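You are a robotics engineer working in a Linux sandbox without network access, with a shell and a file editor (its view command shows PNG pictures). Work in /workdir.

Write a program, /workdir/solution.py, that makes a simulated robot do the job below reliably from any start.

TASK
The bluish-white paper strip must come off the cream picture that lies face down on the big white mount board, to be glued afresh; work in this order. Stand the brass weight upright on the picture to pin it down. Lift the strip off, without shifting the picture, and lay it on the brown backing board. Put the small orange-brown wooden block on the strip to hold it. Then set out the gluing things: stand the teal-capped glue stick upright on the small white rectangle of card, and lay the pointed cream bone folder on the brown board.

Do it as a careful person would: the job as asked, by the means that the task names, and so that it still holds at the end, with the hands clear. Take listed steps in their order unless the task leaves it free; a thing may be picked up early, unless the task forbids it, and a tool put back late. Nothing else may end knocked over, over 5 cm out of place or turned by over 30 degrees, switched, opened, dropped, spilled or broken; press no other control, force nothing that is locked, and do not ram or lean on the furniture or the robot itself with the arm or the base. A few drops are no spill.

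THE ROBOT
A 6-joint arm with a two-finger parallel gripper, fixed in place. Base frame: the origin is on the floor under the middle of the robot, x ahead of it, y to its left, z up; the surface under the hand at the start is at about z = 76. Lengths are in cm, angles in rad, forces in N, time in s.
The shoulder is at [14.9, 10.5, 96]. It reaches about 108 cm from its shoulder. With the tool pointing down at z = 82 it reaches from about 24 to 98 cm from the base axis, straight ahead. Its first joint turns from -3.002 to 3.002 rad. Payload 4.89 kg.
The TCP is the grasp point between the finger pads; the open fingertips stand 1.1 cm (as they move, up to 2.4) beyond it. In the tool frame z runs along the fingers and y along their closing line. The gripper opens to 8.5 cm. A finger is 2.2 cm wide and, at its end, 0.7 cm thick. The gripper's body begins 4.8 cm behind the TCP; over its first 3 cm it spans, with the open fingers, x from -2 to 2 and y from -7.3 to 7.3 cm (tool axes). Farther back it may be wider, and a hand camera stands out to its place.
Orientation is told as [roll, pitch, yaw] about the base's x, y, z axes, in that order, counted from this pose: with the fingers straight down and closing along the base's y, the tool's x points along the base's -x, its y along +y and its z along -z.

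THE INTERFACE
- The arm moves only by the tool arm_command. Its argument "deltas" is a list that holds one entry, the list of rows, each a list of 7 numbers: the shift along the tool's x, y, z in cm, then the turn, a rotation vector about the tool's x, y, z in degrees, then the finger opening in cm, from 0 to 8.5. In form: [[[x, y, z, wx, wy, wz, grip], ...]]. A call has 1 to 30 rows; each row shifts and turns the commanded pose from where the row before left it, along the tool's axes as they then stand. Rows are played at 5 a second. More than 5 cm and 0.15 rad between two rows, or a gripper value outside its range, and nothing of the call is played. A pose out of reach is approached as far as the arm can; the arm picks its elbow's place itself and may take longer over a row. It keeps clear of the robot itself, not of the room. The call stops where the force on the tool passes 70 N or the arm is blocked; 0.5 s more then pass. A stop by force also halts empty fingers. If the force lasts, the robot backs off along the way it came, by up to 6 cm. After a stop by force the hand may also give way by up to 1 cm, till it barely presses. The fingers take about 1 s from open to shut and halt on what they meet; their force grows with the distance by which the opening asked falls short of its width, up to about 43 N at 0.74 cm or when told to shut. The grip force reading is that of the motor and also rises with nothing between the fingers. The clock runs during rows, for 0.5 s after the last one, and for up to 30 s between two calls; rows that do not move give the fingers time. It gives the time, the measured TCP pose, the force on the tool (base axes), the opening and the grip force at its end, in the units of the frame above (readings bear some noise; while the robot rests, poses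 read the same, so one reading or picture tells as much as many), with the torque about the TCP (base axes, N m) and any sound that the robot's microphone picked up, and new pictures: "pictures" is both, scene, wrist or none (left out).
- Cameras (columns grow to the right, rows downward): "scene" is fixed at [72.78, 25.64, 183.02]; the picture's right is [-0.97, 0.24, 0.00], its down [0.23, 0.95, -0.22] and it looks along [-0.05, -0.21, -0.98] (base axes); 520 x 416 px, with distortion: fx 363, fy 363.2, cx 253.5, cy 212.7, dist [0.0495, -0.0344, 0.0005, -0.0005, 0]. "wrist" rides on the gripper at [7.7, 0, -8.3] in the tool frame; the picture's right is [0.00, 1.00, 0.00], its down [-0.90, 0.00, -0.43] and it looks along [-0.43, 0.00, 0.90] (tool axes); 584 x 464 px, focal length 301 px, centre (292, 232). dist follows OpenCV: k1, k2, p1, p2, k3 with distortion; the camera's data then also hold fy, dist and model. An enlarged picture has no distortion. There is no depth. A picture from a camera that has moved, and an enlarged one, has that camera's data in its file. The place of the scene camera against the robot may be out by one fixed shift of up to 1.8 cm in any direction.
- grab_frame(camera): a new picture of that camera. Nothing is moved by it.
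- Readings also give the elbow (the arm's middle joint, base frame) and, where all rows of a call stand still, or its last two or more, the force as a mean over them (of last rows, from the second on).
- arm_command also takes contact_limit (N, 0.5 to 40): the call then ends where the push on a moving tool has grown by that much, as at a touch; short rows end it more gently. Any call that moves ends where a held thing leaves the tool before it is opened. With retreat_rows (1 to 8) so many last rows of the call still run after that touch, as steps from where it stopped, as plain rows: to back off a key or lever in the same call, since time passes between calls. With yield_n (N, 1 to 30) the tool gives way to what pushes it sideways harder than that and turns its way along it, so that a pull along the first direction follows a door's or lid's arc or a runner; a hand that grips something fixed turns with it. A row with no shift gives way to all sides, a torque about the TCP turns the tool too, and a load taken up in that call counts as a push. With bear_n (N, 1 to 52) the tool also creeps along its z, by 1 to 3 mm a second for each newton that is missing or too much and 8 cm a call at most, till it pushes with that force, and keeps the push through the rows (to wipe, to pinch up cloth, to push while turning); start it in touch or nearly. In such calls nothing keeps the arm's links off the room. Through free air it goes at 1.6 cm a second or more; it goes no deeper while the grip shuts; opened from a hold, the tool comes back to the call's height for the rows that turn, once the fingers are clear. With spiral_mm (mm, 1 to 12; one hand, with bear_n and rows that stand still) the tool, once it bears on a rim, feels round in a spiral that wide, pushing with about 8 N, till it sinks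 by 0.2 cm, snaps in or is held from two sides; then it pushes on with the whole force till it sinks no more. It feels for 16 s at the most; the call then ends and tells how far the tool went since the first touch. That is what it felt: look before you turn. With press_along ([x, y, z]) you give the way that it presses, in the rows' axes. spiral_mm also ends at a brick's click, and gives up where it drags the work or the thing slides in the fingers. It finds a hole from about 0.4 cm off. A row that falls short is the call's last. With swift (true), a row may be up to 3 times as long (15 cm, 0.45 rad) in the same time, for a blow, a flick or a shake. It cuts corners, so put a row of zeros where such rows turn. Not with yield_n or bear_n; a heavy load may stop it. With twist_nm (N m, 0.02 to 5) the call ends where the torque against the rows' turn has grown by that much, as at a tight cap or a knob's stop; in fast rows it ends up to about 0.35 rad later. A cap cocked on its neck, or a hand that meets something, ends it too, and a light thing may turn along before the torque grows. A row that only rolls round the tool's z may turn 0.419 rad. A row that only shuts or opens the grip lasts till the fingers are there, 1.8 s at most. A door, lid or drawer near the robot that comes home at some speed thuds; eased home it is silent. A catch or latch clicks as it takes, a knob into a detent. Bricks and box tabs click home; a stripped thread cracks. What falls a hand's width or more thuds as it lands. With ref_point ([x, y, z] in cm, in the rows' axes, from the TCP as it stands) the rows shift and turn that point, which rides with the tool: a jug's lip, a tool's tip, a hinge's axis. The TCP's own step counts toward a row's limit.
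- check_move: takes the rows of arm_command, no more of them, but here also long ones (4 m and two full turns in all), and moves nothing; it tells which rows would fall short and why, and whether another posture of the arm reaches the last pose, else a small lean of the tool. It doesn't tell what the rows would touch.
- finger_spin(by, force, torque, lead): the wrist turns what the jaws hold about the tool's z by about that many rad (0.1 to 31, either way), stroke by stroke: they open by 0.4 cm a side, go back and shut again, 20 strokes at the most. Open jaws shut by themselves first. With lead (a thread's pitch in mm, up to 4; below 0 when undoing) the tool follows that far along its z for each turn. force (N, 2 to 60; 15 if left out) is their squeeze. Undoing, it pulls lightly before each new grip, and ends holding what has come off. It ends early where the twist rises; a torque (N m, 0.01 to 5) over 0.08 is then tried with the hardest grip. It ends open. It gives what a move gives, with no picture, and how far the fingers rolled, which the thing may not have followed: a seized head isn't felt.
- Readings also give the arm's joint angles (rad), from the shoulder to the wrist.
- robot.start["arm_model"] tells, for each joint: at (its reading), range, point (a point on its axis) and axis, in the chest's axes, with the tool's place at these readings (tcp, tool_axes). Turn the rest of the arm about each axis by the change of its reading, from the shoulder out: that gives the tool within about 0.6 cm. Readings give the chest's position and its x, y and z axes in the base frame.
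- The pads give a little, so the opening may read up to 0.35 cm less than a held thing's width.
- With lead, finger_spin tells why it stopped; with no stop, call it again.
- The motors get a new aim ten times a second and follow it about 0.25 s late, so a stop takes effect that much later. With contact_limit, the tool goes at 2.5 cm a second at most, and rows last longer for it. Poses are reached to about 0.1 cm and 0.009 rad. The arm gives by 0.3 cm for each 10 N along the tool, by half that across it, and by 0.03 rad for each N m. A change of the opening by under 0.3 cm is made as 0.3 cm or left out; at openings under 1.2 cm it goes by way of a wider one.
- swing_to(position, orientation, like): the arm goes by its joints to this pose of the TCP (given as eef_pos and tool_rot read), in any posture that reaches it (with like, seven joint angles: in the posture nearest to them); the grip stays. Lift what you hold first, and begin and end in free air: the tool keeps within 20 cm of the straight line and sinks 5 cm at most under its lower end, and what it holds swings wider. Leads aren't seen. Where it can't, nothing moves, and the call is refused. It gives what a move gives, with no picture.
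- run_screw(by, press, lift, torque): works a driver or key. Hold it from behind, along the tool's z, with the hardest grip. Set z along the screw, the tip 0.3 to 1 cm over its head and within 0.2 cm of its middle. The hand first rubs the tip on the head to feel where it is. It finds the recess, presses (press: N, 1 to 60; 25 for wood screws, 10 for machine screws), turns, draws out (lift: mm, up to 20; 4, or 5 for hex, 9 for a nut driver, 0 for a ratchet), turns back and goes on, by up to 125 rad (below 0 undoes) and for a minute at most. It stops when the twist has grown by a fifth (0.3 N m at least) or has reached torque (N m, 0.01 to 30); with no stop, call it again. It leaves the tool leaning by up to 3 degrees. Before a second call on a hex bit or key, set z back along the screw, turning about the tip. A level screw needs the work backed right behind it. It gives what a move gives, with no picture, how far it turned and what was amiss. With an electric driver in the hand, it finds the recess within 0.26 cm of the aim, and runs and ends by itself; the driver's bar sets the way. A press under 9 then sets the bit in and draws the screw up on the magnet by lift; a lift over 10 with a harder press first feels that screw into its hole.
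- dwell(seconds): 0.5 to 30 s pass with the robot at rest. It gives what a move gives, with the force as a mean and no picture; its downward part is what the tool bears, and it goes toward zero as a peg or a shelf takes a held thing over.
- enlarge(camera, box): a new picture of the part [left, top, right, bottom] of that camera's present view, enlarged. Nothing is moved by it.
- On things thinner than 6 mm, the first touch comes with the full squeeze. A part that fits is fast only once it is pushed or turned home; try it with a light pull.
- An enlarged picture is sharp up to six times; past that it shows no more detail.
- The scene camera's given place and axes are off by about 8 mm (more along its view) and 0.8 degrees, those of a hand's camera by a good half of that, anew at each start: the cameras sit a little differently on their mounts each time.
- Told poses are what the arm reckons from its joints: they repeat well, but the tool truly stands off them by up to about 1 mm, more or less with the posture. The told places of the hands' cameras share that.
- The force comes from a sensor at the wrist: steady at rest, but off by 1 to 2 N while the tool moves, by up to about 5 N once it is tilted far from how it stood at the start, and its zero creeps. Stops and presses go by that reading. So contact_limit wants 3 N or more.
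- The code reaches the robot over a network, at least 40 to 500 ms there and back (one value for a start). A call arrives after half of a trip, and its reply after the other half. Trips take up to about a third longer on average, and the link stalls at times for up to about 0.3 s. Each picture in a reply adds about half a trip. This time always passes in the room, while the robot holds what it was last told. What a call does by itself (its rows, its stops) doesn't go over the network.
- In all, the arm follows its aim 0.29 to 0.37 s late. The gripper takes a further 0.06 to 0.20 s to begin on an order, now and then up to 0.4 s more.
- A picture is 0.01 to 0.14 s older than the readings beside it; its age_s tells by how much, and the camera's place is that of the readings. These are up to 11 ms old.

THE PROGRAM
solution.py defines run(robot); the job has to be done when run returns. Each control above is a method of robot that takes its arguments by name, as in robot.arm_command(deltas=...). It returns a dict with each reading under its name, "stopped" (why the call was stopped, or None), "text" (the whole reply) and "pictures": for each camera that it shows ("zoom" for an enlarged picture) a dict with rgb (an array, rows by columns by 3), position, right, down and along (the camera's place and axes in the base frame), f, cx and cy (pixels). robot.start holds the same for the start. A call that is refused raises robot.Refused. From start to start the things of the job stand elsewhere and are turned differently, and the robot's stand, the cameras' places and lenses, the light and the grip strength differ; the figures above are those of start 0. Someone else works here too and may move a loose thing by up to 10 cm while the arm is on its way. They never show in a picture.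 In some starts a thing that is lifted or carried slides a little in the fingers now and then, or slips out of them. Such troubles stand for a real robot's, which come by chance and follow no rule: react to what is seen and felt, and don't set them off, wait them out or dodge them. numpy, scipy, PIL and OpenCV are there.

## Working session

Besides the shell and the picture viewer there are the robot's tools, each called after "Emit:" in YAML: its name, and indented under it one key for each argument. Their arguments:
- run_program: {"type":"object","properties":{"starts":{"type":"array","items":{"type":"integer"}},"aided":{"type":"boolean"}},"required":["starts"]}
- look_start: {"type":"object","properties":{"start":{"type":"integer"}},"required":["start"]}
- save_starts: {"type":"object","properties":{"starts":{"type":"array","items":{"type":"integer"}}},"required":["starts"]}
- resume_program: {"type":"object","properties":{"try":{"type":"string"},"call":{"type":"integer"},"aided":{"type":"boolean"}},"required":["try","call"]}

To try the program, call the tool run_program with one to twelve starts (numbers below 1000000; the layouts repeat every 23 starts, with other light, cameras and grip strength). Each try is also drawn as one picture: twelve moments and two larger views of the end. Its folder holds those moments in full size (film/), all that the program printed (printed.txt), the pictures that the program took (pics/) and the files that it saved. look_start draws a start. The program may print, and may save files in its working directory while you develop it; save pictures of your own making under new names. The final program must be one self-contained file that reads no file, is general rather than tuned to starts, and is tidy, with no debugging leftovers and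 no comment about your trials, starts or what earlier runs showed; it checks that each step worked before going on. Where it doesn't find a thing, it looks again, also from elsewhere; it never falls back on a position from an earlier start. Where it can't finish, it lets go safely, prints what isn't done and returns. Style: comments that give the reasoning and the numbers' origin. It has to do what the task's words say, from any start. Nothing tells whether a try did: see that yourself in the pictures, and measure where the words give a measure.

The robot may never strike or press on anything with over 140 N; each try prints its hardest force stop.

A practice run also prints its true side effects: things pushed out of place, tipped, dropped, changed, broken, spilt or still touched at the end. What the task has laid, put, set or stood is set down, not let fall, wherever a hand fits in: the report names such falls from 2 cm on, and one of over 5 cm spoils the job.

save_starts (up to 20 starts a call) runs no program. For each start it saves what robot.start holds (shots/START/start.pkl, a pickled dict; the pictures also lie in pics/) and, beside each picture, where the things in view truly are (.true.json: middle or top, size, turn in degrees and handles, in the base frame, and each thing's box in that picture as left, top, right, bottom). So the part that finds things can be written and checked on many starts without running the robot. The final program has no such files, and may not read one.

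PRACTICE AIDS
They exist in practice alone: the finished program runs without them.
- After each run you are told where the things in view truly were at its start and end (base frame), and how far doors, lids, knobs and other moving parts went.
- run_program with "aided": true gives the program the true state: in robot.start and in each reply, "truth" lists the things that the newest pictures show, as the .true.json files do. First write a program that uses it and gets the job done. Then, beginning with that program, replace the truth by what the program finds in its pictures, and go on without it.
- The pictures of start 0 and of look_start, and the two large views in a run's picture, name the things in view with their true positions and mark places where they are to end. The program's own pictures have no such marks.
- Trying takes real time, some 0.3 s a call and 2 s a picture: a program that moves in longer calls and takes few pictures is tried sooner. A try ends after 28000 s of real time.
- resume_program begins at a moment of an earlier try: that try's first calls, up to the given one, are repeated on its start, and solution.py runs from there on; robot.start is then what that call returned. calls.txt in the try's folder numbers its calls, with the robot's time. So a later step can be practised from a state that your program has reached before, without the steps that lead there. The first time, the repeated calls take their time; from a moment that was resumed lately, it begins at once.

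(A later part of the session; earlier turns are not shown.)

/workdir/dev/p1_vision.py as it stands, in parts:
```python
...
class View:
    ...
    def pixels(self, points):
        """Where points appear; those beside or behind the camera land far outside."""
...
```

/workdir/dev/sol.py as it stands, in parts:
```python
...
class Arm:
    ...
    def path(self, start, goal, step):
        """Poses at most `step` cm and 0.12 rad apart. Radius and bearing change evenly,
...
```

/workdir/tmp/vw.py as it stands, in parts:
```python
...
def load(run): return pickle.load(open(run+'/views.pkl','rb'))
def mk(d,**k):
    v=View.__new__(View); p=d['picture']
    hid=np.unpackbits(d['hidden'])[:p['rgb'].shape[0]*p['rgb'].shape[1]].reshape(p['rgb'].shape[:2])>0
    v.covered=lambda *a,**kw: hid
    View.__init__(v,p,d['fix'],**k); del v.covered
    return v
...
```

Emit:
run_program:
  starts: [13,14,0,4,5,17,18,19,22]
  aided: true

```text
start 13: the program ran to its end; ended at 342 s after 171 calls; force stops 0; side effects: none; picture: runs/029_start13/film.png
truly, at the start (base frame, cm): brass paper weight middle [66.8, -9.6, 78.2], turned 138.0 degrees; watercolour picture middle [87.5, -27.0, 76.1], its own corners [[96.3, -40.8, 76.2], [95.2, -12.6, 76.2], [78.8, -13.2, 76.2], [79.9, -41.5, 76.2]], 100% lying open; picture's paper strip middle [80.7, -27.5, 76.2], its own corners [[84.2, -42.1, 76.3], [81.9, -12.5, 76.3], [77.2, -12.8, 76.2], [79.5, -42.5, 76.2]], 100% lying open; brown backing board middle [92.9, 16.6, 76.1], turned 106.0 degrees; pine offcut middle [62.5, -24.0, 76.7], turned -169.0 degrees; glue stick middle [63.5, -2.1, 80.8], turned 168.0 degrees; mount board offcut middle [61.7, -39.1, 76.1], turned -9.0 degrees; bone folder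 middle [69.5, -33.9, 76.3], turned 90.0 degrees; green pencil middle [49.5, -11.5, 76.4], turned 74.0 degrees; left turn button middle [59.7, 3.1, 79.2], turned to 0.0 degrees (shut 0.0, open 90.0); far turn button middle [46.0, 20.9, 79.2], turned to 0.0 degrees (shut 0.0, open 90.0); filler sheet middle [58.5, 22.1, 78.5], its own corners [[68.0, 6.6, 78.5], [68.0, 37.6, 78.5], [49.0, 37.6, 78.5], [49.0, 6.6, 78.5]], 100% lying open; white window mat middle [58.5, 22.1, 78.4], turned 90.0 degrees
truly, at the end (base frame, cm): brass paper weight middle [87.4, -26.8, 78.2], turned 138.0 degrees; watercolour picture middle [87.5, -27.0, 76.1], its own corners [[96.3, -40.8, 76.2], [95.2, -12.6, 76.2], [78.8, -13.2, 76.2], [79.9, -41.5, 76.2]], 100% lying open; picture's paper strip middle [93.5, 16.0, 76.4], its own corners [[99.7, 3.2, 76.4], [91.5, 30.2, 76.4], [87.1, 28.7, 76.3], [95.2, 1.9, 76.3]], 100% lying open; brown backing board middle [92.9, 16.6, 76.1], turned 106.0 degrees; pine offcut middle [95.2, 10.6, 77.0], turned 106.0 degrees; glue stick middle [61.7, -39.0, 81.0], turned 137.0 degrees; mount board offcut middle [61.7, -39.1, 76.1], turned -9.0 degrees; bone folder middle [85.7, 14.6, 76.6], turned 106.0 degrees; aluminium ruler middle [67.8, -53.3, 76.4], turned 92.0 degrees; eraser middle [80.7, -52.5, 76.9], turned 33.0 degrees; second length of tape middle [80.9, -60.4, 77.5], its own corners [[81.9, -59.0, 76.1], [80.5, -62.2, 76.1], [80.5, -61.8, 79.0], [81.9, -59.1, 79.0]], 19% lying open; white mount board middle [87.4, -26.8, 76.1], turned 92.0 degrees; third length of tape middle [83.6, -59.2, 77.5], its own corners [[85.1, -60.1, 76.1], [82.0, -59.0, 76.1], [81.9, -59.1, 79.0], [85.0, -60.0, 79.0]], 18% lying open; green pencil middle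 [49.5, -11.5, 76.4], turned 74.0 degrees; opened tape roll middle [82.9, -61.4, 77.5], turned 90.0 degrees
truly, parts that move: left turn button turns from 0 (shut) to 90 (open) degrees: 0 at the start, 0 to 0 on the way, 0 at the end; far turn button turns from 0 (shut) to 90 (open) degrees: 0 at the start, 0 to 0 on the way, 0 at the end; near turn button turns from 0 (shut) to 90 (open) degrees: 0 at the start, 0 to 0 on the way, 0 at the end
{'weight': 'PC', 'h': [1.6, 2.3, 1.6, 1.6, 1.6, 1.6], 'strip': 'PCL', 'block': 'PC', 'drop': 0.4, 'glue': 'PC', 'folder': 'PcPC', 'pic': 0.0} ['#137 stopped in row 8: the held thing left the too']

start 14: the program ran to its end; ended at 347 s after 154 calls; force stops 0; side effects: none; picture: runs/029_start14/film.png
truly, at the start (base frame, cm): brass paper weight middle [65.5, -22.4, 78.2], turned -157.0 degrees; watercolour picture middle [92.5, -32.0, 76.1], its own corners [[101.3, -45.8, 76.2], [100.2, -17.6, 76.2], [83.8, -18.2, 76.2], [84.9, -46.5, 76.2]], 100% lying open; picture's paper strip middle [85.7, -32.5, 76.2], its own corners [[89.2, -47.1, 76.3], [86.9, -17.5, 76.3], [82.2, -17.8, 76.2], [84.5, -47.5, 76.2]], 100% lying open; brown backing board middle [94.8, 14.8, 76.1], turned -106.0 degrees; pine offcut middle [59.6, -5.7, 76.7], turned 1.0 degrees; glue stick middle [53.8, -28.8, 80.8], turned -154.0 degrees; mount board offcut middle [64.6, -35.6, 76.1], turned -128.0 degrees; bone folder middle [71.4, -47.6, 76.3], turned -7.0 degrees; left turn button middle [64.7, -1.9, 79.2], turned to 0.0 degrees (shut 0.0, open 90.0); green pencil middle [54.5, -16.5, 76.4], turned 74.0 degrees; far turn button middle [51.0, 15.9, 79.2], turned to 0.0 degrees (shut 0.0, open 90.0); filler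 sheet middle [63.5, 17.1, 78.5], its own corners [[73.0, 1.6, 78.5], [73.0, 32.6, 78.5], [54.0, 32.6, 78.5], [54.0, 1.6, 78.5]], 100% lying open; white window mat middle [63.5, 17.1, 78.4], turned 90.0 degrees; clear acrylic pane middle [63.5, 17.1, 78.2], turned 90.0 degrees; pine picture frame middle [63.5, 17.1, 77.5], turned 90.0 degrees; near turn button middle [75.9, 18.3, 79.2], turned to 0.0 degrees (shut 0.0, open 90.0)
truly, at the end (base frame, cm): brass paper weight middle [92.1, -25.8, 78.2], turned -157.0 degrees; watercolour picture middle [92.5, -32.0, 76.1], its own corners [[101.3, -45.8, 76.2], [100.2, -17.6, 76.2], [83.8, -18.2, 76.2], [84.9, -46.5, 76.2]], 100% lying open; picture's paper strip middle [93.6, 15.0, 76.4], its own corners [[91.6, 0.7, 76.3], [99.7, 28.0, 76.4], [95.2, 29.2, 76.3], [87.2, 2.2, 76.3]], 100% lying open; brown backing board middle [94.8, 14.8, 76.1], turned -106.0 degrees; pine offcut middle [91.1, 5.9, 77.0], turned 74.0 degrees; glue stick middle [64.7, -35.7, 81.0], turned -155.0 degrees; mount board offcut middle [64.6, -35.6, 76.1], turned -128.0 degrees; bone folder middle [89.3, 22.5, 76.6], turned 74.0 degrees; green pencil middle [54.5, -16.5, 76.4], turned 74.0 degrees; aluminium ruler middle [72.8, -58.3, 76.4], turned 92.0 degrees; white mount board middle [92.4, -31.8, 76.1], turned 92.0 degrees; eraser middle [85.7, -57.5, 76.9], turned 33.0 degrees; left turn button middle [64.7, -1.9, 79.2], turned to 0.0 degrees (shut 0.0, open 90.0); second length of tape middle [85.9, -65.4, 77.5], its own corners [[86.9, -64.0, 76.1], [85.5, -67.2, 76.1], [85.5, -66.8, 79.0], [86.9, -64.1, 79.0]], 19% lying open; third length of tape middle [88.6, -64.2, 77.5], its own corners [[90.1, -65.1, 76.1], [87.0, -64.0, 76.1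], [86.9, -64.1, 79.0], [90.0, -65.0, 79.0]], 18% lying open; opened tape roll middle [87.9, -66.4, 77.5], turned 90.0 degrees
truly, parts that move: left turn button turns from 0 (shut) to 90 (open) degrees: 0 at the start, 0 to 0 on the way, 0 at the end; far turn button turns from 0 (shut) to 90 (open) degrees: 0 at the start, 0 to 0 on the way, 0 at the end; near turn button turns from 0 (shut) to 90 (open) degrees: 0 at the start, 0 to 0 on the way, 0 at the end; right turn button turns from 0 (shut) to 90 (open) degrees: 0 at the start, 0 to 0 on the way, 0 at the end
{'weight': 'PC', 'h': [1.6, 1.6, 1.6, 1.6, 2.5], 'strip': 'PCL', 'block': 'pPC', 'drop': 0.8, 'glue': 'PC', 'folder': 'PC', 'pic': 0.0} ['v18 gone block']

start 0: the program ran to its end; ended at 292 s after 164 calls; force stops 0; side effects: none; picture: runs/029_start0/film.png
truly, at the start (base frame, cm): brass paper weight middle [68.5, -2.3, 78.2], turned 161.0 degrees; watercolour picture middle [87.5, -27.0, 76.1], its own corners [[96.3, -40.8, 76.2], [95.2, -12.6, 76.2], [78.8, -13.2, 76.2], [79.9, -41.5, 76.2]], 100% lying open; picture's paper strip middle [80.7, -27.5, 76.2], its own corners [[84.2, -42.1, 76.3], [81.9, -12.5, 76.3], [77.2, -12.8, 76.2], [79.5, -42.5, 76.2]], 100% lying open; brown backing board middle [88.5, 28.7, 76.1], turned -102.0 degrees; pine offcut middle [65.4, -20.0, 76.7], turned -49.0 degrees; glue stick middle [61.0, -11.3, 80.8], turned 128.0 degrees; mount board offcut middle [51.2, -33.9, 76.1], turned -21.0 degrees; bone folder middle [66.3, -33.6, 76.3], turned -163.0 degrees; green pencil middle [49.5, -11.5, 76.4], turned 74.0 degrees; left turn button middle [59.7, 3.1, 79.2], turned to 0.0 degrees (shut 0.0, open 90.0); far turn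 button middle [46.0, 20.9, 79.2], turned to 0.0 degrees (shut 0.0, open 90.0)
truly, at the end (base frame, cm): brass paper weight middle [88.0, -26.9, 78.2], turned -132.0 degrees; watercolour picture middle [87.6, -27.1, 76.1], its own corners [[97.1, -40.4, 76.2], [94.5, -12.2, 76.2], [78.1, -13.8, 76.2], [80.8, -41.9, 76.2]], 100% lying open; picture's paper strip middle [89.6, 25.8, 76.3], its own corners [[88.7, 11.3, 76.4], [94.7, 39.4, 76.4], [90.1, 40.3, 76.3], [84.2, 12.4, 76.3]], 100% lying open; brown backing board middle [88.5, 28.7, 76.1], turned -102.0 degrees; pine offcut middle [88.8, 21.7, 77.0], turned 78.0 degrees; glue stick middle [51.3, -34.0, 81.0], turned 104.0 degrees; mount board offcut middle [51.2, -33.9, 76.1], turned -21.0 degrees; bone folder middle [81.1, 30.3, 76.6], turned -103.0 degrees; green pencil middle [49.5, -11.5, 76.4], turned 74.0 degrees; aluminium ruler middle [67.8, -53.3, 76.4], turned 92.0 degrees; eraser middle [80.7, -52.5, 76.9], turned 33.0 degrees; left turn button middle [59.7, 3.1, 79.2], turned to 0.0 degrees (shut 0.0, open 90.0); white mount board middle [87.4, -26.8, 76.1], turned 92.0 degrees
truly, parts that move: left turn button turns from 0 (shut) to 90 (open) degrees: 0 at the start, 0 to 0 on the way, 0 at the end; far turn button turns from 0 (shut) to 90 (open) degrees: 0 at the start, 0 to 0 on the way, 0 at the end; near turn button turns from 0 (shut) to 90 (open) degrees: 0 at the start, 0 to 0 on the way, 0 at the end; right turn button turns from 0 (shut) to 90 (open) degrees: 0 at the start, 0 to 0 on the way, 0 at the end
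{'weight': 'PC', 'h': [1.8, 1.6, 1.6, 1.6, 1.6, 1.6], 'strip': 'PCL', 'block': 'PC', 'drop': 2.0, 'glue': 'PcPC', 'folder': 'PC', 'pic': 0.98} []

start 4: the program ran to its end; ended at 278 s after 150 calls; force stops 0; side effects: none; picture: runs/029_start4/film.png
truly, at the start (base frame, cm): brass paper weight middle [52.2, -45.1, 78.2], turned -81.0 degrees; watercolour picture middle [52.5, -22.9, 76.1], its own corners [[43.7, -9.1, 76.2], [44.8, -37.4, 76.2], [61.2, -36.8, 76.2], [60.1, -8.5, 76.2]], 100% lying open; picture's paper strip middle [59.3, -22.5, 76.2], its own corners [[55.8, -7.9, 76.3], [58.1, -37.5, 76.3], [62.8, -37.1, 76.2], [60.5, -7.5, 76.2]], 100% lying open; brown backing board middle [48.0, -71.8, 76.1], turned -106.0 degrees; pine offcut middle [77.2, -33.3, 76.7], turned 55.0 degrees; glue stick middle [67.5, -35.8, 80.8], turned -69.0 degrees; mount board offcut middle [88.7, -11.4, 76.1], turned -68.0 degrees; bone folder middle [73.8, -20.0, 76.3], turned 85.0 degrees; white mount board middle [52.6, -23.2, 76.1], turned -88.0 degrees; eraser middle [59.3, 2.6, 76.9], turned -147.0 degrees; third length of tape middle [56.4, 9.2, 77.5], its own corners [[54.9, 10.1, 76.1], [58.0, 9.0, 76.1], [58.1, 9.1, 79.0], [55.0, 10.0, 79.0]], 18% lying open; fourth length of tape middle [54.9, 11.8, 77.5], its own corners [[55.6, 13.4, 76.1], [54.9, 10.2, 76.1], [55.0, 10.1, 79.0], [55.7, 13.4, 79.0]], 19% lying open; opened tape roll middle [57.1, 11.4, 77.5], turned -90.0 degrees; aluminium ruler middle [72.2, 3.3, 76.4], turned -88.0 degrees
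truly, at the end (base frame, cm): brass paper weight middle [52.0, -23.3, 78.2], turned -51.0 degrees; watercolour picture middle [52.5, -22.9, 76.1], its own corners [[43.7, -9.1, 76.2], [44.8, -37.4, 76.2], [61.2, -36.8, 76.2], [60.1, -8.5, 76.2]], 100% lying open; picture's paper strip middle [50.3, -71.0, 76.4], its own corners [[52.0, -57.2, 76.4], [44.0, -83.5, 76.4], [48.5, -84.8, 76.3], [56.4, -58.5, 76.3]], 100% lying open; brown backing board middle [48.0, -71.8, 76.1], turned -106.0 degrees; pine offcut middle [51.8, -65.8, 77.0], turned -107.0 degrees; glue stick middle [88.6, -11.4, 81.0], turned -39.0 degrees; mount board offcut middle [88.7, -11.4, 76.1], turned -68.0 degrees; bone folder middle [42.2, -70.1, 76.6], turned 73.0 degrees; aluminium ruler middle [72.2, 3.3, 76.4], turned -88.0 degrees; green pencil middle [90.5, -38.5, 76.4], turned -106.0 degrees; eraser middle [59.3, 2.6, 76.9], turned -147.0 degrees
truly, parts that move: left turn button turns from 0 (shut) to 90 (open) degrees: 0 at the start, 0 to 0 on the way, 0 at the end; near turn button turns from 0 (shut) to 90 (open) degrees: 0 at the start, 0 to 0 on the way, 0 at the end; right turn button turns from 0 (shut) to 90 (open) degrees: 0 at the start, 0 to 0 on the way, 0 at the end; far turn button turns from 0 (shut) to 90 (open) degrees: 0 at the start, 0 to 0 on the way, 0 at the end
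{'weight': 'PC', 'h': [1.6, 1.6, 1.6, 1.6, 1.6], 'strip': 'PCL', 'block': 'PC', 'drop': 0.4, 'glue': 'PC', 'folder': 'PC', 'pic': 0.0} []

start 5: the program ran to its end; ended at 396 s after 217 calls; force stops 0; side effects: none; picture: runs/029_start5/film.png
truly, at the start (base frame, cm): brass paper weight middle [63.4, -3.5, 78.2], turned 99.0 degrees; watercolour picture middle [87.5, -22.0, 76.1], its own corners [[96.3, -35.8, 76.2], [95.2, -7.6, 76.2], [78.8, -8.2, 76.2], [79.9, -36.5, 76.2]], 100% lying open; picture's paper strip middle [80.7, -22.5, 76.2], its own corners [[84.2, -37.1, 76.3], [81.9, -7.5, 76.3], [77.2, -7.8, 76.2], [79.5, -37.5, 76.2]], 100% lying open; brown backing board middle [91.9, 24.2, 76.1], turned -112.0 degrees; pine offcut middle [59.2, -12.7, 76.7], turned 177.0 degrees; glue stick middle [60.8, -21.4, 80.8], turned -75.0 degrees; mount board offcut middle [55.3, -31.5, 76.1], turned 131.0 degrees; bone folder middle [71.9, -34.3, 76.3], turned 86.0 degrees
truly, at the end (base frame, cm): brass paper weight middle [87.3, -21.8, 78.2], turned 84.0 degrees; watercolour picture middle [87.5, -22.0, 76.1], its own corners [[96.3, -35.8, 76.2], [95.2, -7.6, 76.2], [78.8, -8.2, 76.2], [79.9, -36.5, 76.2]], 100% lying open; picture's paper strip middle [92.1, 23.2, 76.4], its own corners [[89.3, 9.6, 76.4], [99.9, 34.8, 76.4], [95.7, 36.8, 76.3], [84.9, 11.1, 76.3]], 100% lying open; brown backing board middle [91.9, 24.2, 76.1], turned -112.0 degrees; pine offcut middle [94.8, 29.6, 77.0], turned -113.0 degrees; glue stick middle [55.7, -31.6, 81.0], turned -77.0 degrees; mount board offcut middle [55.3, -31.5, 76.1], turned 131.0 degrees; bone folder middle [71.9, -34.3, 76.3], turned 86.0 degrees; aluminium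 ruler middle [67.8, -48.3, 76.4], turned 92.0 degrees; green pencil middle [49.5, -6.5, 76.4], turned 74.0 degrees; eraser middle [80.7, -47.5, 76.9], turned 33.0 degrees; white mount board middle [87.4, -21.8, 76.1], turned 92.0 degrees; second length of tape middle [80.9, -55.4, 77.5], its own corners [[81.9, -54.0, 76.1], [80.5, -57.2, 76.1], [80.5, -56.8, 79.0], [81.9, -54.1, 79.0]], 19% lying open; third length of tape middle [83.6, -54.2, 77.5], its own corners [[85.1, -55.1, 76.1], [82.0, -54.0, 76.1], [81.9, -54.1, 79.0], [85.0, -55.0, 79.0]], 18% lying open; opened tape roll middle [82.9, -56.4, 77.5], turned 90.0 degrees; first length of tape middle [82.3, -58.3, 77.6], its own corners [[80.5, -57.3, 76.1], [84.4, -58.3, 76.4], [84.6, -58.4, 79.0], [80.5, -56.9, 79.0]], 18% lying open
truly, parts that move: left turn button turns from 0 (shut) to 90 (open) degrees: 0 at the start, 0 to 0 on the way, 0 at the end; near turn button turns from 0 (shut) to 90 (open) degrees: 0 at the start, 0 to 0 on the way, 0 at the end; far turn button turns from 0 (shut) to 90 (open) degrees: 0 at the start, 0 to 0 on the way, 0 at the end; right turn button turns from 0 (shut) to 90 (open) degrees: 0 at the start, 0 to 0 on the way, 0 at the end
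Stopped: the glue did not get onto the card. Not done: stand the glue stick on the card; lay the bone folder on the brown board
{'weight': 'PcPC', 'h': [1.9, 1.6, 1.6, 2.7, 1.6, 1.6, 1.6], 'strip': 'PCL', 'block': 'PC', 'drop': 1.2, 'glue': 'pPcPcppPc', 'pic': 0.0} ['#20 stopped in row 11: the held thing left the to']

start 17: the program ran to its end; ended at 303 s after 149 calls; force stops 0; side effects: none; picture: runs/029_start17/film.png
truly, at the start (base frame, cm): brass paper weight middle [74.8, -10.0, 78.2], turned 89.0 degrees; watercolour picture middle [92.5, -27.0, 76.1], its own corners [[101.3, -40.8, 76.2], [100.2, -12.6, 76.2], [83.8, -13.2, 76.2], [84.9, -41.5, 76.2]], 100% lying open; picture's paper strip middle [85.7, -27.5, 76.2], its own corners [[89.2, -42.1, 76.3], [86.9, -12.5, 76.3], [82.2, -12.8, 76.2], [84.5, -42.5, 76.2]], 100% lying open; brown backing board middle [95.1, 18.6, 76.1], turned 88.0 degrees; pine offcut middle [72.7, -26.2, 76.7], turned -35.0 degrees; glue stick middle [61.5, -16.5, 80.8], turned -77.0 degrees; mount board offcut middle [50.8, -42.0, 76.1], turned 101.0 degrees; bone folder middle [74.1, -38.9, 76.3], turned -73.0 degrees; green pencil middle [54.5, -11.5, 76.4], turned 74.0 degrees; left turn button middle [64.7, 3.1, 79.2], turned to 0.0 degrees (shut 0.0, open 90.0); far turn button middle [51.0, 20.9, 79.2], turned to 0.0 degrees (shut 0.0, open 90.0)
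truly, at the end (base frame, cm): brass paper weight middle [92.4, -26.8, 78.2], turned 89.0 degrees; watercolour picture middle [92.5, -27.0, 76.1], its own corners [[101.3, -40.8, 76.2], [100.2, -12.6, 76.2], [83.8, -13.2, 76.2], [84.9, -41.5, 76.2]], 100% lying open; picture's paper strip middle [93.2, 18.7, 76.4], its own corners [[95.0, 4.2, 76.4], [96.3, 33.1, 76.4], [91.7, 33.4, 76.3], [90.3, 4.3, 76.3]], 100% lying open; brown backing board middle [95.1, 18.6, 76.1], turned 88.0 degrees; pine offcut middle [93.0, 11.5, 77.0], turned 88.0 degrees; glue stick middle [50.8, -41.9, 81.0], turned -107.0 degrees; mount board offcut middle [50.8, -42.0, 76.1], turned 101.0 degrees; bone folder middle [87.2, 24.9, 76.6], turned 88.0 degrees; aluminium ruler middle [72.8, -53.3, 76.4], turned 92.0 degrees; green pencil middle [54.5, -11.5, 76.4], turned 74.0 degrees; eraser middle [85.7, -52.5, 76.9], turned 33.0 degrees
truly, parts that move: left turn button turns from 0 (shut) to 90 (open) degrees: 0 at the start, 0 to 0 on the way, 0 at the end; far turn button turns from 0 (shut) to 90 (open) degrees: 0 at the start, 0 to 0 on the way, 0 at the end; near turn button turns from 0 (shut) to 90 (open) degrees: 0 at the start, 0 to 0 on the way, 0 at the end; right turn button turns from 0 (shut) to 90 (open) degrees: 0 at the start, 0 to 0 on the way, 0 at the end
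{'weight': 'PC', 'h': [1.6, 2.3, 1.6, 1.6, 2.7], 'strip': 'PCL', 'block': 'PC', 'drop': 0.6, 'glue': 'PC', 'folder': 'PC', 'pic': 0.0} []

start 18: the program ran to its end; ended at 431 s after 236 calls; force stops 0; side effects: none; picture: runs/029_start18/film.png
truly, at the start (base frame, cm): brass paper weight middle [78.9, 0.9, 78.2], turned -112.0 degrees; watercolour picture middle [87.5, -22.0, 76.1], its own corners [[96.3, -35.8, 76.2], [95.2, -7.6, 76.2], [78.8, -8.2, 76.2], [79.9, -36.5, 76.2]], 100% lying open; picture's paper strip middle [80.7, -22.5, 76.2], its own corners [[84.2, -37.1, 76.3], [81.9, -7.5, 76.3], [77.2, -7.8, 76.2], [79.5, -37.5, 76.2]], 100% lying open; brown backing board middle [89.2, 28.4, 76.1], turned 74.0 degrees; pine offcut middle [69.2, -10.9, 76.7], turned 135.0 degrees; glue stick middle [69.1, -18.6, 80.8], turned -164.0 degrees; mount board offcut middle [47.0, -23.1, 76.1], turned 104.0 degrees; bone folder middle [67.4, -24.0, 76.3], turned 5.0 degrees; green pencil middle [49.5, -6.5, 76.4], turned 74.0 degrees; left turn button middle [59.7, 8.1, 79.2], turned to 0.0 degrees (shut 0.0, open 90.0); far turn button middle [46.0, 25.9, 79.2], turned to 0.0 degrees (shut 0.0, open 90.0); filler sheet middle [58.5, 27.1, 78.5], its own corners [[68.0, 11.6, 78.5], [68.0, 42.6, 78.5], [49.0, 42.6, 78.5], [49.0, 11.6, 78.5]], 100% lying open; white window mat middle [58.5, 27.1, 78.4], turned 90.0 degrees; pine picture frame middle [58.5, 27.1, 77.5], turned 90.0 degrees
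truly, at the end (base frame, cm): brass paper weight middle [88.2, -21.7, 78.2], turned -142.0 degrees; watercolour picture middle [87.5, -22.0, 76.1], its own corners [[96.3, -35.8, 76.2], [95.1, -7.5, 76.2], [78.8, -8.2, 76.2], [80.0, -36.5, 76.2]], 100% lying open; picture's paper strip middle [90.7, 26.6, 76.4], its own corners [[89.0, 12.3, 76.4], [97.3, 39.4, 76.4], [92.8, 40.9, 76.3], [84.6, 13.6, 76.3]], 100% lying open; brown backing board middle [89.2, 28.4, 76.1], turned 74.0 degrees; pine offcut middle [88.9, 20.4, 77.0], turned -107.0 degrees; glue stick middle [47.4, -23.0, 81.0], turned -164.0 degrees; mount board offcut middle [47.0, -23.1, 76.1], turned 104.0 degrees; bone folder middle [81.8, 30.4, 76.6], turned 74.0 degrees; green pencil middle [49.5, -6.5, 76.4], turned 74.0 degrees; left turn button middle [59.7, 8.1, 79.2], turned to 0.0 degrees (shut 0.0, open 90.0); aluminium ruler middle [67.8, -48.3, 76.4], turned 92.0 degrees
truly, parts that move: left turn button turns from 0 (shut) to 90 (open) degrees: 0 at the start, 0 to 0 on the way, 0 at the end; far turn button turns from 0 (shut) to 90 (open) degrees: 0 at the start, 0 to 0 on the way, 0 at the end; near turn button turns from 0 (shut) to 90 (open) degrees: 0 at the start, 0 to 0 on the way, 0 at the end; right turn button turns from 0 (shut) to 90 (open) degrees: 0 at the start, 0 to 0 on the way, 0 at the end
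{'weight': 'PC', 'h': [1.6, 1.6, 1.6, 1.6, 1.6, 1.6, 1.6], 'strip': 'PCL', 'block': 'PC', 'drop': 1.0, 'glue': 'ppPcpPC', 'folder': 'PcPC', 'pic': 0.14} ['#205 stopped in row 28: the held thing left the to']

start 19: the program ran to its end; ended at 382 s after 207 calls; force stops 0; side effects: none; picture: runs/029_start19/film.png
truly, at the start (base frame, cm): brass paper weight middle [75.9, 47.6, 78.2], turned 179.0 degrees; watercolour picture middle [39.2, 42.1, 76.1], its own corners [[23.2, 45.7, 76.2], [44.0, 26.5, 76.2], [55.1, 38.5, 76.2], [34.4, 57.7, 76.2]], 100% lying open; picture's paper strip middle [43.7, 47.2, 76.2], its own corners [[30.9, 55.1, 76.3], [53.5, 35.8, 76.3], [56.5, 39.3, 76.2], [33.9, 58.7, 76.2]], 100% lying open; brown backing board middle [76.7, 5.5, 76.1], turned 138.0 degrees; pine offcut middle [63.3, 38.7, 76.7], turned -41.0 degrees; glue stick middle [70.5, 36.1, 80.8], turned -138.0 degrees; mount board offcut middle [57.1, 65.8, 76.1], turned -111.0 degrees; bone folder middle [66.3, 50.5, 76.3], turned 45.0 degrees; near turn button middle [86.5, 18.2, 79.2], turned to 0.0 degrees (shut 0.0, open 90.0)
truly, at the end (base frame, cm): brass paper weight middle [38.9, 41.3, 78.2], turned 149.0 degrees; watercolour picture middle [39.2, 42.1, 76.1], its own corners [[23.2, 45.7, 76.2], [44.0, 26.5, 76.2], [55.1, 38.5, 76.2], [34.4, 57.7, 76.2]], 100% lying open; picture's paper strip middle [77.0, 7.2, 76.5], its own corners [[64.5, 14.8, 76.4], [87.2, -3.4, 76.4], [89.9, 0.4, 76.3], [67.6, 18.3, 76.6]], 100% lying open; brown backing board middle [76.9, 5.8, 76.1], turned 137.0 degrees; pine offcut middle [71.5, 10.3, 77.0], turned -34.0 degrees; glue stick middle [57.1, 65.7, 81.0], turned -108.0 degrees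; mount board offcut middle [57.1, 65.8, 76.1], turned -111.0 degrees; bone folder middle [71.9, 0.2, 76.6], turned -42.0 degrees; green pencil middle [77.1, 58.0, 76.4], turned -61.0 degrees; aluminium ruler middle [34.5, 74.6, 76.4], turned -43.0 degrees; white mount board middle [39.5, 42.0, 76.1], turned -43.0 degrees; eraser middle [26.0, 65.0, 76.9], turned -102.0 degrees; left turn button middle [80.2, 40.4, 79.2], turned to 0.0 degrees (shut 0.0, open 90.0); second length of tape middle [20.3, 70.4, 77.5], its own corners [[20.6, 68.7, 76.1], [19.3, 72.0, 76.1], [19.6, 71.7, 79.0], [20.5, 68.8, 79.0]], 19% lying open; third length of tape middle [19.2, 67.6, 77.5], its own corners [[17.6, 67.2, 76.1], [20.5, 68.6, 76.1], [20.5, 68.7, 79.0], [17.6, 67.2, 79.0]], 18% lying open
truly, parts that move: near turn button turns from 0 (shut) to 90 (open) degrees: 0 at the start, 0 to 0 on the way, 0 at the end; left turn button turns from 0 (shut) to 90 (open) degrees: 0 at the start, 0 to 0 on the way, 0 at the end; far turn button turns from 0 (shut) to 90 (open) degrees: 0 at the start, 0 to 0 on the way, 0 at the end; right turn button turns from 0 (shut) to 90 (open) degrees: 0 at the start, 0 to 0 on the way, 0 at the end
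{'weight': 'PC', 'h': [1.6, 1.6, 1.6, 1.6, 1.6, 1.6, 2.3], 'strip': 'PCL', 'block': 'PCPCPC', 'drop': 0.2, 'glue': 'PC', 'folder': 'pPC', 'pic': 0.0} ['v53 gone folder']

start 22: the program ran to its end; ended at 358 s after 159 calls; force stops 0; side effects: none; picture: runs/029_start22/film.png
truly, at the start (base frame, cm): brass paper weight middle [63.4, -49.9, 78.2], turned -15.0 degrees; watercolour picture middle [47.5, -27.9, 76.1], its own corners [[38.7, -14.1, 76.2], [39.8, -42.4, 76.2], [56.2, -41.8, 76.2], [55.1, -13.5, 76.2]], 100% lying open; picture's paper strip middle [54.3, -27.5, 76.2], its own corners [[50.8, -12.9, 76.3], [53.1, -42.5, 76.3], [57.8, -42.1, 76.2], [55.5, -12.5, 76.2]], 100% lying open; brown backing board middle [46.0, -70.0, 76.1], turned -90.0 degrees; pine offcut middle [73.3, -22.7, 76.7], turned 50.0 degrees; glue stick middle [78.8, -37.9, 80.8], turned -106.0 degrees; mount board offcut middle [87.0, -24.3, 76.1], turned -49.0 degrees; bone folder middle [82.1, -8.4, 76.3], turned 172.0 degrees; white mount board middle [47.6, -28.2, 76.1], turned -88.0 degrees
truly, at the end (base frame, cm): brass paper weight middle [46.9, -28.1, 78.2], turned -15.0 degrees; watercolour picture middle [47.5, -27.9, 76.1], its own corners [[38.7, -14.1, 76.2], [39.8, -42.4, 76.2], [56.2, -41.8, 76.2], [55.1, -13.5, 76.2]], 100% lying open; picture's paper strip middle [48.0, -71.4, 76.4], its own corners [[45.6, -57.7, 76.4], [45.9, -85.2, 76.4], [50.6, -85.2, 76.3], [50.2, -57.6, 76.3]], 100% lying open; brown backing board middle [46.0, -70.0, 76.1], turned -90.0 degrees; pine offcut middle [48.2, -76.8, 77.0], turned -89.0 degrees; glue stick middle [86.9, -24.2, 81.0], turned -106.0 degrees; mount board offcut middle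 [87.0, -24.3, 76.1], turned -49.0 degrees; bone folder middle [38.6, -69.8, 76.6], turned 90.0 degrees; green pencil middle [85.5, -43.5, 76.4], turned -106.0 degrees; aluminium ruler middle [67.2, -1.7, 76.4], turned -88.0 degrees; left turn button middle [75.3, -58.1, 79.2], turned to 0.0 degrees (shut 0.0, open 90.0)
truly, parts that move: left turn button turns from 0 (shut) to 90 (open) degrees: 0 at the start, 0 to 0 on the way, 0 at the end; near turn button turns from 0 (shut) to 90 (open) degrees: 0 at the start, 0 to 0 on the way, 0 at the end; far turn button turns from 0 (shut) to 90 (open) degrees: 0 at the start, 0 to 0 on the way, 0 at the end; right turn button turns from 0 (shut) to 90 (open) degrees: 0 at the start, 0 to 0 on the way, 0 at the end
{'weight': 'PC', 'h': [1.6, 1.6, 2.7, 1.6, 1.6, 1.6], 'strip': 'PCL', 'block': 'PC', 'drop': 0.4, 'glue': 'PC', 'folder': 'PcPC', 'pic': 0.0} ['#127 stopped in row 5: the held thing left the too']
```

```bash
cd /workdir && grep -B12 -A3 'picture moved' runs/029_start0/log.txt | cut -c1-170 | head -60; echo; awk '/^put_block/{f=1} /^stand_glue/{f=0} f' runs/029_start19/log.txt | grep -v "^   #" | cut -c1-170 | head -50
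```

```text
   #31 t62 n16 [84.99, 27.39, 100.92] [-0.0, -0.15, 0.34] F [0.2, -0.1, -0.5] w 8.53 gf 0.1   
  view 10 board True board(88.4,28.6) e0.16
  grasp [80.72, -27.53, 78.4] yaw 0.08 lean 0.00 cost 0.00 room 3.1
   #33 t66 n17 [80.58, -27.54, 94.46] [0.0, -0.0, 0.08] F [0.5, 0.5, -0.2] w 8.53 gf 0.1   
  view 11 strip True mount(87.3,-26.9) e0.13|strip(80.7,-27.6) e0.09|weight(87.6,-26.9) e0.30
pinch  
   #35 t69 n1 [80.58, -27.53, 94.46] [0.0, 0.0, 0.08] F [0.9, 0.3, -0.2] w 4.24 gf 0.2   
   #36 t74 n21 [80.62, -27.56, 83.98] [0.0, 0.0, 0.08] F [-0.1, 0.1, -0.5] w 4.24 gf 0.1 {'contact_limit': 6}  
   #37 t76 n9 [80.69, -27.56, 79.59] [0.0, 0.0, 0.08] F [-0.1, 0.7, 0.2] w 4.24 gf 0.0 {'contact_limit': 6}  
  view 12 gone? strip False [0.94, 0.49]
   #39 t80 n22 [80.72, -27.58, 78.45] [0.0, 0.0, 0.08] F [0.1, 0.0, 0.2] w 4.24 gf 0.0 {'contact_limit': 3} stopped in row 14: the force on the tool changed b 
   #40 t82 n4 [80.72, -27.59, 78.44] [0.0, 0.0, 0.08] F [-0.4, 0.7, 3.9] w 4.24 gf 0.4 {'bear_n': 3}  
      picture moved [[97.1, -40.4, 76.2], [78.1, -13.8, 76.2]]
      T strip [80.7, -28.4, 76.2] [[84.2, -42.2, 76.3], [77.3, -14.6, 76.3]] top 77.0 1.0
   #41 t91 n11 [80.69, -27.55, 78.63] [-0.01, 0.0, 0.08] F [0.2, 0.4, 2.6] w 0.17 gf 16.9 {'bear_n': 3}  
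   #42 t92 n1 [80.69, -27.55, 78.63] [-0.01, 0.0, 0.08] F [0.6, 0.4, 2.8] w 0.17 gf 17.0   

put_block
  view 15 block True block(63.2,38.6) e0.13|folder(66.1,50.4) e0.17|glue(70.2,36.2) e0.33|mount(39.4,41.8) e0.25
  grasp [62.56, 39.18, 78.55] yaw -0.71 lean 0.00 cost 5.20 room 1.6
  view 16 block True block(63.3,38.5) e0.22|folder(66.2,50.4) e0.12|glue(70.2,36.3) e0.35
pick  
  view 17 gone? block False [0.87, 0.69]
  view 18 gone? block False [0.88, 0.33]
carry   strip 
  route 23 h 2 2 2 2 2 2 2 2 2 2 2 2 2 2 2 2 2 2 2 2 2 2 2
      T pine offcut [72.9, 11.7, 78.5] -41.0 tilt 0
      T pine offcut [72.9, 11.7, 78.5] -41.0 tilt 1
  view 19 strip False 
      T pine offcut [73.0, 11.8, 78.0] -40.0 tilt 1
      T strip [78.8, 9.6, 76.4] [[65.8, 16.4, 76.4], [92.1, 3.6, 76.3]] top 77.5 1.0
      T pine offcut [73.0, 11.7, 77.0] -40.0 tilt 1
let_go 
      T pine offcut [73.0, 11.7, 77.0] -40.0 tilt 0
  view 20 strip True block(72.9,11.5) e0.21|board(76.7,5.4) e0.09|strip(78.7,9.4) e0.15
  grasp [72.86, 11.54, 78.55] yaw -0.70 lean 0.00 cost 4.84 room 3.7
  view 21 block True block(73.1,11.4) e0.33|board(76.7,5.5) e0.02|strip(78.8,9.4) e0.15
pick  
  view 22 gone? block False [0.86, 0.71]
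  view 23 gone? block False [0.88, 0.43]
      T strip [78.7, 9.4, 76.4] [[65.6, 16.1, 76.4], [92.0, 3.5, 76.3]] top 77.5 1.0
      T pine offcut [72.9, 11.6, 77.0] -40.0 tilt 0
carry   strip 
  route 2 h 2 2
      T pine offcut [73.6, 12.9, 78.6] -35.0 tilt 0
  view 24 strip False 
      T pine offcut [73.6, 13.0, 78.2] -35.0 tilt 0
      T strip [77.6, 8.0, 76.4] [[64.9, 15.2, 76.4], [90.7, 1.6, 76.3]] top 77.6 1.0
      T brown backing board [76.9, 5.8, 76.1] 137.0 tilt 0
      T pine offcut [73.6, 13.0, 77.0] -35.0 tilt 0
let_go 
      T strip [76.9, 7.1, 76.4] [[64.3, 14.6, 76.4], [89.9, 0.5, 76.3]] top 77.6 1.0
      T pine offcut [73.7, 13.0, 77.0] -35.0 tilt 1
  view 25 strip True block(73.7,13.0) e0.06|board(76.8,5.7) e0.11|strip(76.7,6.8) e0.37
  grasp [73.75, 12.97, 78.55] yaw -0.60 lean 0.00 cost 4.84 room 3.6
  view 26 block True block(73.9,12.8) e0.31|board(76.9,5.8) e0.02|strip(76.8,6.6) e0.50
pick  
  view 27 gone? block False [0.84, 0.69]
  view 28 gone? block False [0.92, 0.41]
carry   strip 
  route 3 h 2 2 2
      T pine offcut [71.5, 10.3, 78.7] -35.0 tilt 1
  view 29 strip False 
      T pine offcut [71.5, 10.3, 78.2] -35.0 tilt 1
      T pine offcut [71.5, 10.3, 77.0] -35.0 tilt 1
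let_go 
      T strip [77.0, 7.2, 76.5] [[64.5, 14.8, 76.4], [89.9, 0.4, 76.3]] top 77.6 1.0
```

```bash
cd /workdir && for s in 5 18 14 17 0; do echo $s $(grep 'cap drop' runs/029_start$s/log.txt | awk '{printf "v%s:%s ",$2,$5}'); done
```

```text
5 v31:1.0 v36:0.8 v37:0.8 v38:0.8 v39:0.8 v40:1.0 v45:0.8 v46:0.8 v47:1.2 v52:1.0 v57:1.0 v62:0.8 v63:1.0
18 v25:1.0 v31:1.0 v37:0.8 v38:1.0 v44:1.0 v50:0.8 v51:0.8 v52:0.8 v53:0.8 v54:0.8 v55:0.2 v56:0.2 v57:0.2 v58:0.2 v60:0.2
14 v29:0.8 v30:0.6 v31:0.8 v32:0.8 v33:0.6 v34:0.6 v36:0.6
17 v26:0.2 v27:0.2 v28:0.2 v29:0.4 v30:0.4 v31:0.4 v32:0.4 v33:0.4 v34:0.4 v35:0.6 v37:0.6
0 v26:0.4 v27:0.4 v28:0.4 v29:0.4 v30:2.0 v35:0.2 v36:0.2 v37:0.4 v38:0.4 v39:0.4 v40:0.2 v41:0.2 v43:0.2
```

```bash
cd /workdir && awk '/^move_strip/{f=1} /^stand_glue/{f=0} f' runs/029_start19/log.txt | sed -n '14,75p' | grep -v 'pine offcut' | cut -c1-165; python3 tmp/show.py tmp/a.png 029_start19:14:strip 029_start19:19:strip 029_start19:20:strip 029_start5:31:glue
```

```text
      T strip [43.8, 47.2, 76.3] [[32.2, 54.0, 76.2], [55.4, 40.4, 76.2]] top 77.8 0.97
   #41 t96 n11 [43.67, 47.07, 78.65] [-0.0, -0.0, 0.86] F [-0.4, 0.4, 2.7] w 0.2 gf 0.8 {'bear_n': 3}  
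   #42 t97 n1 [43.67, 47.07, 78.65] [-0.0, -0.0, 0.86] F [-0.5, 0.5, 3.0] w 0.2 gf 1.1   
carry   board 
  route 30 h 2 2 2 2 2 2 2 2 2 2 2 2 2 2 2 2 2 2 2 2 2 2 2 2 2 2 2 2 2 2
      T strip [60.8, 27.3, 83.7] [[53.2, 30.9, 77.9], [68.1, 24.2, 77.4]] top 89.9 0.58
   #43 t104 n30 [60.7, 26.97, 90.68] [-0.0, -0.0, 0.86] F [-0.1, 0.2, -0.4] w 0.2 gf 1.1   
      T strip [78.0, 7.3, 83.7] [[70.4, 10.9, 78.0], [85.2, 4.0, 77.3]] top 89.8 0.58
   #44 t108 n15 [77.93, 6.94, 90.62] [-0.0, 0.0, 0.85] F [-0.2, 0.3, -0.8] w 0.2 gf 1.3   
  view 13 board True board(76.6,5.4) e0.16
lay   
      T strip [78.1, 7.1, 76.6] [[66.7, 14.0, 76.4], [89.5, 0.3, 76.3]] top 78.8 0.95
   #46 t112 n14 [77.96, 6.96, 79.63] [0.0, -0.0, 0.85] F [0.1, 0.1, -0.3] w 0.2 gf 1.3   
   #47 t115 n25 [78.01, 6.93, 78.82] [0.0, -0.0, 0.85] F [-0.1, 0.2, 0.6] w 0.2 gf 1.1 {'contact_limit': 3} stopped in row 11: the force on the tool changed b 
   #48 t116 n3 [78.02, 6.93, 78.81] [0.0, -0.0, 0.85] F [-0.6, 0.2, 4.1] w 0.2 gf 0.5 {'bear_n': 3}  
      T strip [78.0, 7.6, 76.4] [[65.4, 15.7, 76.4], [90.7, 0.0, 76.3]] top 77.1 1.0
   #49 t120 n7 [77.98, 6.97, 78.63] [0.0, -0.0, 0.85] F [-0.1, -0.1, 2.6] w 4.19 gf 0.0 {'bear_n': 3}  
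let_go 
   #50 t121 n2 [77.98, 6.97, 78.63] [0.0, -0.0, 0.85] F [0.0, 0.0, 2.7] w 4.19 gf 0.1   
      T strip [77.8, 7.8, 76.5] [[65.5, 15.8, 76.4], [90.4, 0.5, 76.3]] top 77.5 1.0
   #51 t122 n3 [77.99, 6.96, 83.88] [-0.0, -0.0, 0.85] F [-0.2, 0.5, -0.5] w 4.19 gf 0.0   
   #52 t124 n2 [78.0, 6.94, 90.47] [0.0, -0.0, 0.85] F [-0.4, 0.5, -0.5] w 4.19 gf 0.0   
   #53 t126 n7 [76.65, 5.3, 101.01] [-0.0, 0.0, 0.07] F [0.0, 0.1, -0.1] w 8.51 gf 0.0   
  view 14 board True board(76.7,5.4) e0.13|strip(77.7,7.7) e0.12
put_block
   #55 t130 n11 [63.02, 38.57, 101.02] [0.0, 0.0, 0.59] F [-0.2, 0.4, 0.0] w 8.51 gf 0.0   
  view 15 block True block(63.2,38.6) e0.13|folder(66.1,50.4) e0.17|glue(70.2,36.2) e0.33|mount(39.4,41.8) e0.25
  grasp [62.56, 39.18, 78.55] yaw -0.71 lean 0.00 cost 5.20 room 1.6
   #57 t134 n11 [62.67, 39.19, 90.51] [0.0, 0.0, -0.71] F [0.1, 0.0, -0.2] w 8.51 gf 0.1   
  view 16 block True block(63.3,38.5) e0.22|folder(66.2,50.4) e0.12|glue(70.2,36.3) e0.35
pick  
   #59 t136 n1 [62.66, 39.19, 90.53] [0.0, 0.0, -0.71] F [0.0, 0.1, -0.3] w 3.83 gf 0.2   
   #60 t140 n14 [62.67, 38.99, 83.87] [0.0, -0.0, -0.71] F [-0.1, 0.1, 0.0] w 3.83 gf 0.0 {'contact_limit': 6}  
   #61 t142 n7 [62.67, 39.05, 80.91] [0.0, 0.0, -0.72] F [0.1, 0.1, -0.5] w 3.83 gf 0.0 {'contact_limit': 6}  
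  view 17 gone? block False [0.87, 0.69]
   #63 t144 n4 [62.68, 39.04, 79.2] [-0.0, 0.0, -0.71] F [-0.3, 0.4, -0.3] w 3.83 gf 0.1 {'contact_limit': 6}  
   #64 t147 n17 [62.71, 39.06, 78.39] [-0.0, 0.0, -0.71] F [0.0, -0.1, 0.4] w 3.83 gf 0.0 {'contact_limit': 3} stopped in row 11: the force on the tool changed b 
   #65 t148 n1 [62.7, 39.07, 78.61] [0.0, 0.0, -0.71] F [0.1, 0.2, -0.5] w 3.83 gf 0.0   
  view 18 gone? block False [0.88, 0.33]
   #67 t151 n6 [62.71, 39.07, 78.6] [0.0, 0.0, -0.71] F [-0.1, 0.3, -0.5] w 2.01 gf 32.9   
carry   strip 
  route 23 h 2 2 2 2 2 2 2 2 2 2 2 2 2 2 2 2 2 2 2 2 2 2 2
   #68 t157 n25 [72.37, 12.12, 80.39] [-0.0, -0.0, -0.71] F [0.1, 0.0, -0.7] w 2.01 gf 32.4   
  view 19 strip False 
   #70 t159 n2 [72.49, 12.24, 79.88] [-0.0, -0.01, -0.7] F [-0.2, 0.3, 0.1] w 2.01 gf 32.9 {'contact_limit': 6}  
      T strip [78.8, 9.6, 76.4] [[65.8, 16.4, 76.4], [92.1, 3.6, 76.3]] top 77.5 1.0
   #71 t162 n30 [72.45, 12.24, 78.95] [-0.0, -0.01, -0.7] F [-0.2, 0.1, 0.7] w 2.01 gf 33.0 {'contact_limit': 3} stopped in row 12: the force on the tool changed b 
let_go 
   #72 t164 n6 [72.45, 12.24, 78.97] [0.0, -0.0, -0.7] F [-0.1, 0.0, -0.1] w 2.41 gf 0.1   
   #73 t166 n2 [72.45, 12.24, 78.97] [0.0, -0.0, -0.7] F [-0.3, 0.2, -0.2] w 3.8 gf 0.1   
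   #74 t168 n3 [72.52, 12.19, 84.01] [0.0, -0.0, -0.7] F [-0.4, 0.4, -0.4] w 3.8 gf 0.2   
   #75 t169 n2 [72.46, 12.21, 90.47] [0.01, -0.0, -0.7] F [-0.2, 0.5, -0.3] w 3.8 gf 0.1   
   #76 t171 n7 [77.77, 7.75, 100.88] [-0.0, 0.0, 0.1] F [-0.8, 0.3, -0.6] w 8.51 gf 0.0   
  view 20 strip True block(72.9,11.5) e0.21|board(76.7,5.4) e0.09|strip(78.7,9.4) e0.15
  grasp [72.86, 11.54, 78.55] yaw -0.70 lean 0.00 cost 4.84 room 3.7
   #78 t174 n7 [72.9, 11.54, 90.61] [-0.0, 0.0, -0.7] F [0.0, 0.2, -0.1] w 8.51 gf 0.3   
  view 21 block True block(73.1,11.4) e0.33|board(76.7,5.5) e0.02|strip(78.8,9.4) e0.15
```

View /workdir/tmp/a.png

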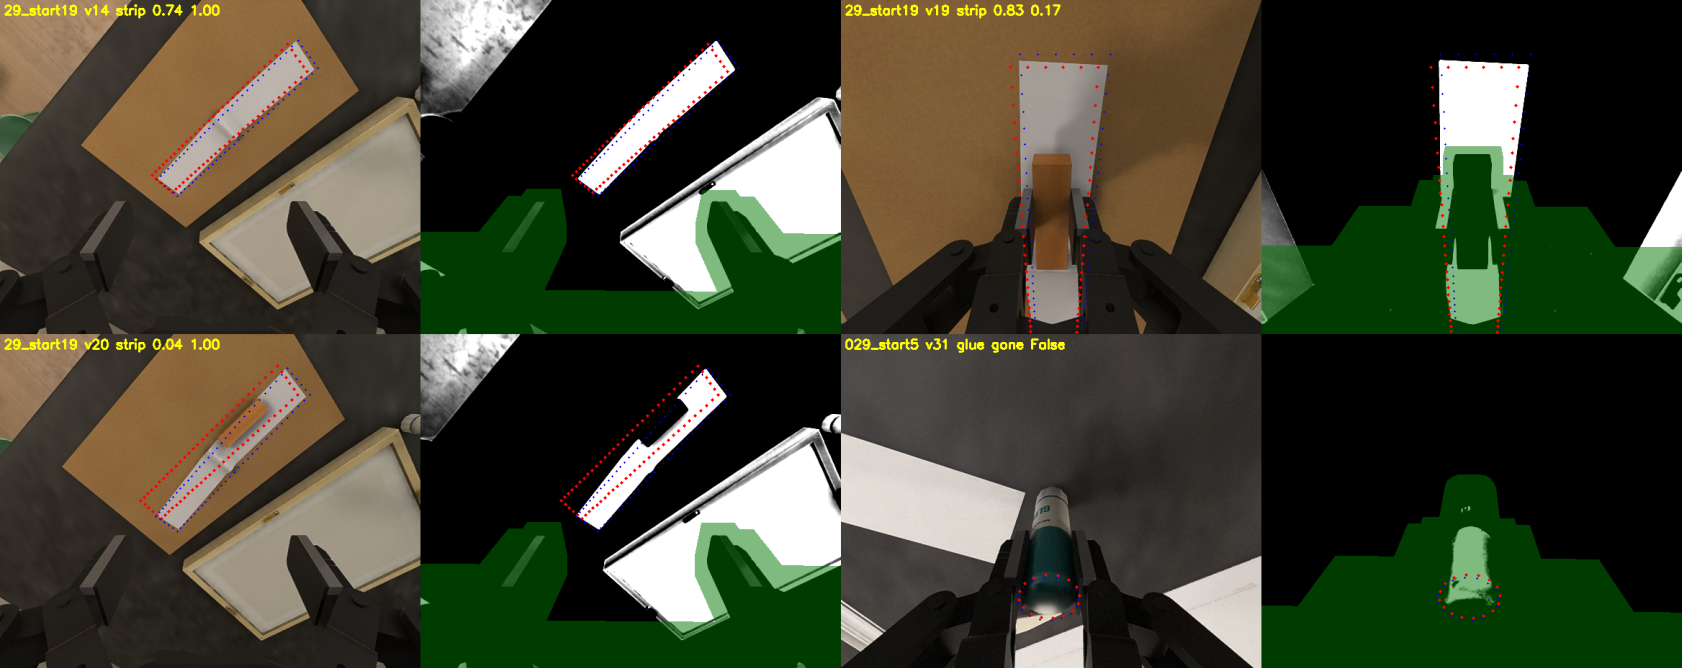

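```bash
cd /workdir && cat > tmp/c1.py <<'EOF'
import sys; sys.path.insert(0,'/workdir/tmp')
from vw import *
for run in sorted(glob.glob('runs/029_*'))+['runs/026_start13']:
    out=[]
    for i,d in enumerate(load(run)):
        if d['held']!='glue' or d['picture'] is None: continue
        st=pickle.loads(d['state']); v=mk(d,table_colour=d['colour']); p=d['picture']
        # tool pose from the told camera
        cam=np.column_stack([p[k] for k in('right','down','along')])
        C=np.column_stack([(0,1,0),(-0.9026,0,-0.4305),(-0.4305,0,0.9026)])
        R=cam@C.T; P=np.array(p['position'])-R@(7.7,0,-8.3)
        load_=st['load']; n=len(load_)//2; top=load_[n:]; bot=load_[:n]
        rim=P+(top+(bot-top)*3.6/9.7)@R.T
        cnt,lab,stats,_=cv2.connectedComponentsWithStats((v.teal>0.5).astype(np.uint8))
        k=1+np.argmax(stats[1:,4]); row=stats[k,1]
        ds=np.arange(-1,4,0.05); rows=[v.pixels(rim-(0,0,x))[:,1].min() for x in ds]
        out.append('%d:%.2f'%(i,ds[np.argmin(np.abs(np.array(rows)-row))]))
    print(run,*out)
EOF
python3 tmp/c1.py
```

```text
runs/029_start0 26:-0.20 27:-0.20 28:-0.20 29:-0.20 30:1.35 37:-0.25 38:-0.25 39:-0.30 42:-0.25
runs/029_start13 29:0.15 32:0.15 35:0.15 36:0.15 37:0.15 38:0.15 39:0.15 40:0.05
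runs/029_start14 29:-0.15 30:-0.15 31:-0.15 32:-0.15 33:-0.25 34:-0.35 35:-0.35 36:-0.40
runs/029_start17 29:0.20 30:0.20 31:0.20 32:0.20 33:0.20 34:0.20 35:0.10 36:0.10 37:0.10
runs/029_start18 25:-0.15 31:-0.05 37:-0.05 38:-0.05 44:-0.10 50:-0.25 51:-0.25 52:-0.25 53:-0.25 54:-0.25 59:-0.25
runs/029_start19 48:-0.25
runs/029_start22 27:0.05 30:0.05 31:0.05 32:0.05
runs/029_start4 26:-0.15 27:-0.15 28:-0.25 29:-0.15 30:-0.15 31:-0.15 32:-0.15 33:-0.15 34:-0.15 35:-0.15 36:-0.15 37:-0.25 38:-0.15 39:-0.15
runs/029_start5 31:-0.05 36:-0.25 37:-0.30 38:-0.30 39:-0.25 40:-0.30 45:-0.35 46:-0.35 47:0.00 52:-0.25 57:-0.15 62:-0.25 63:-0.25
runs/026_start13 26:2.80 27:2.90 28:2.85 34:-0.45
```

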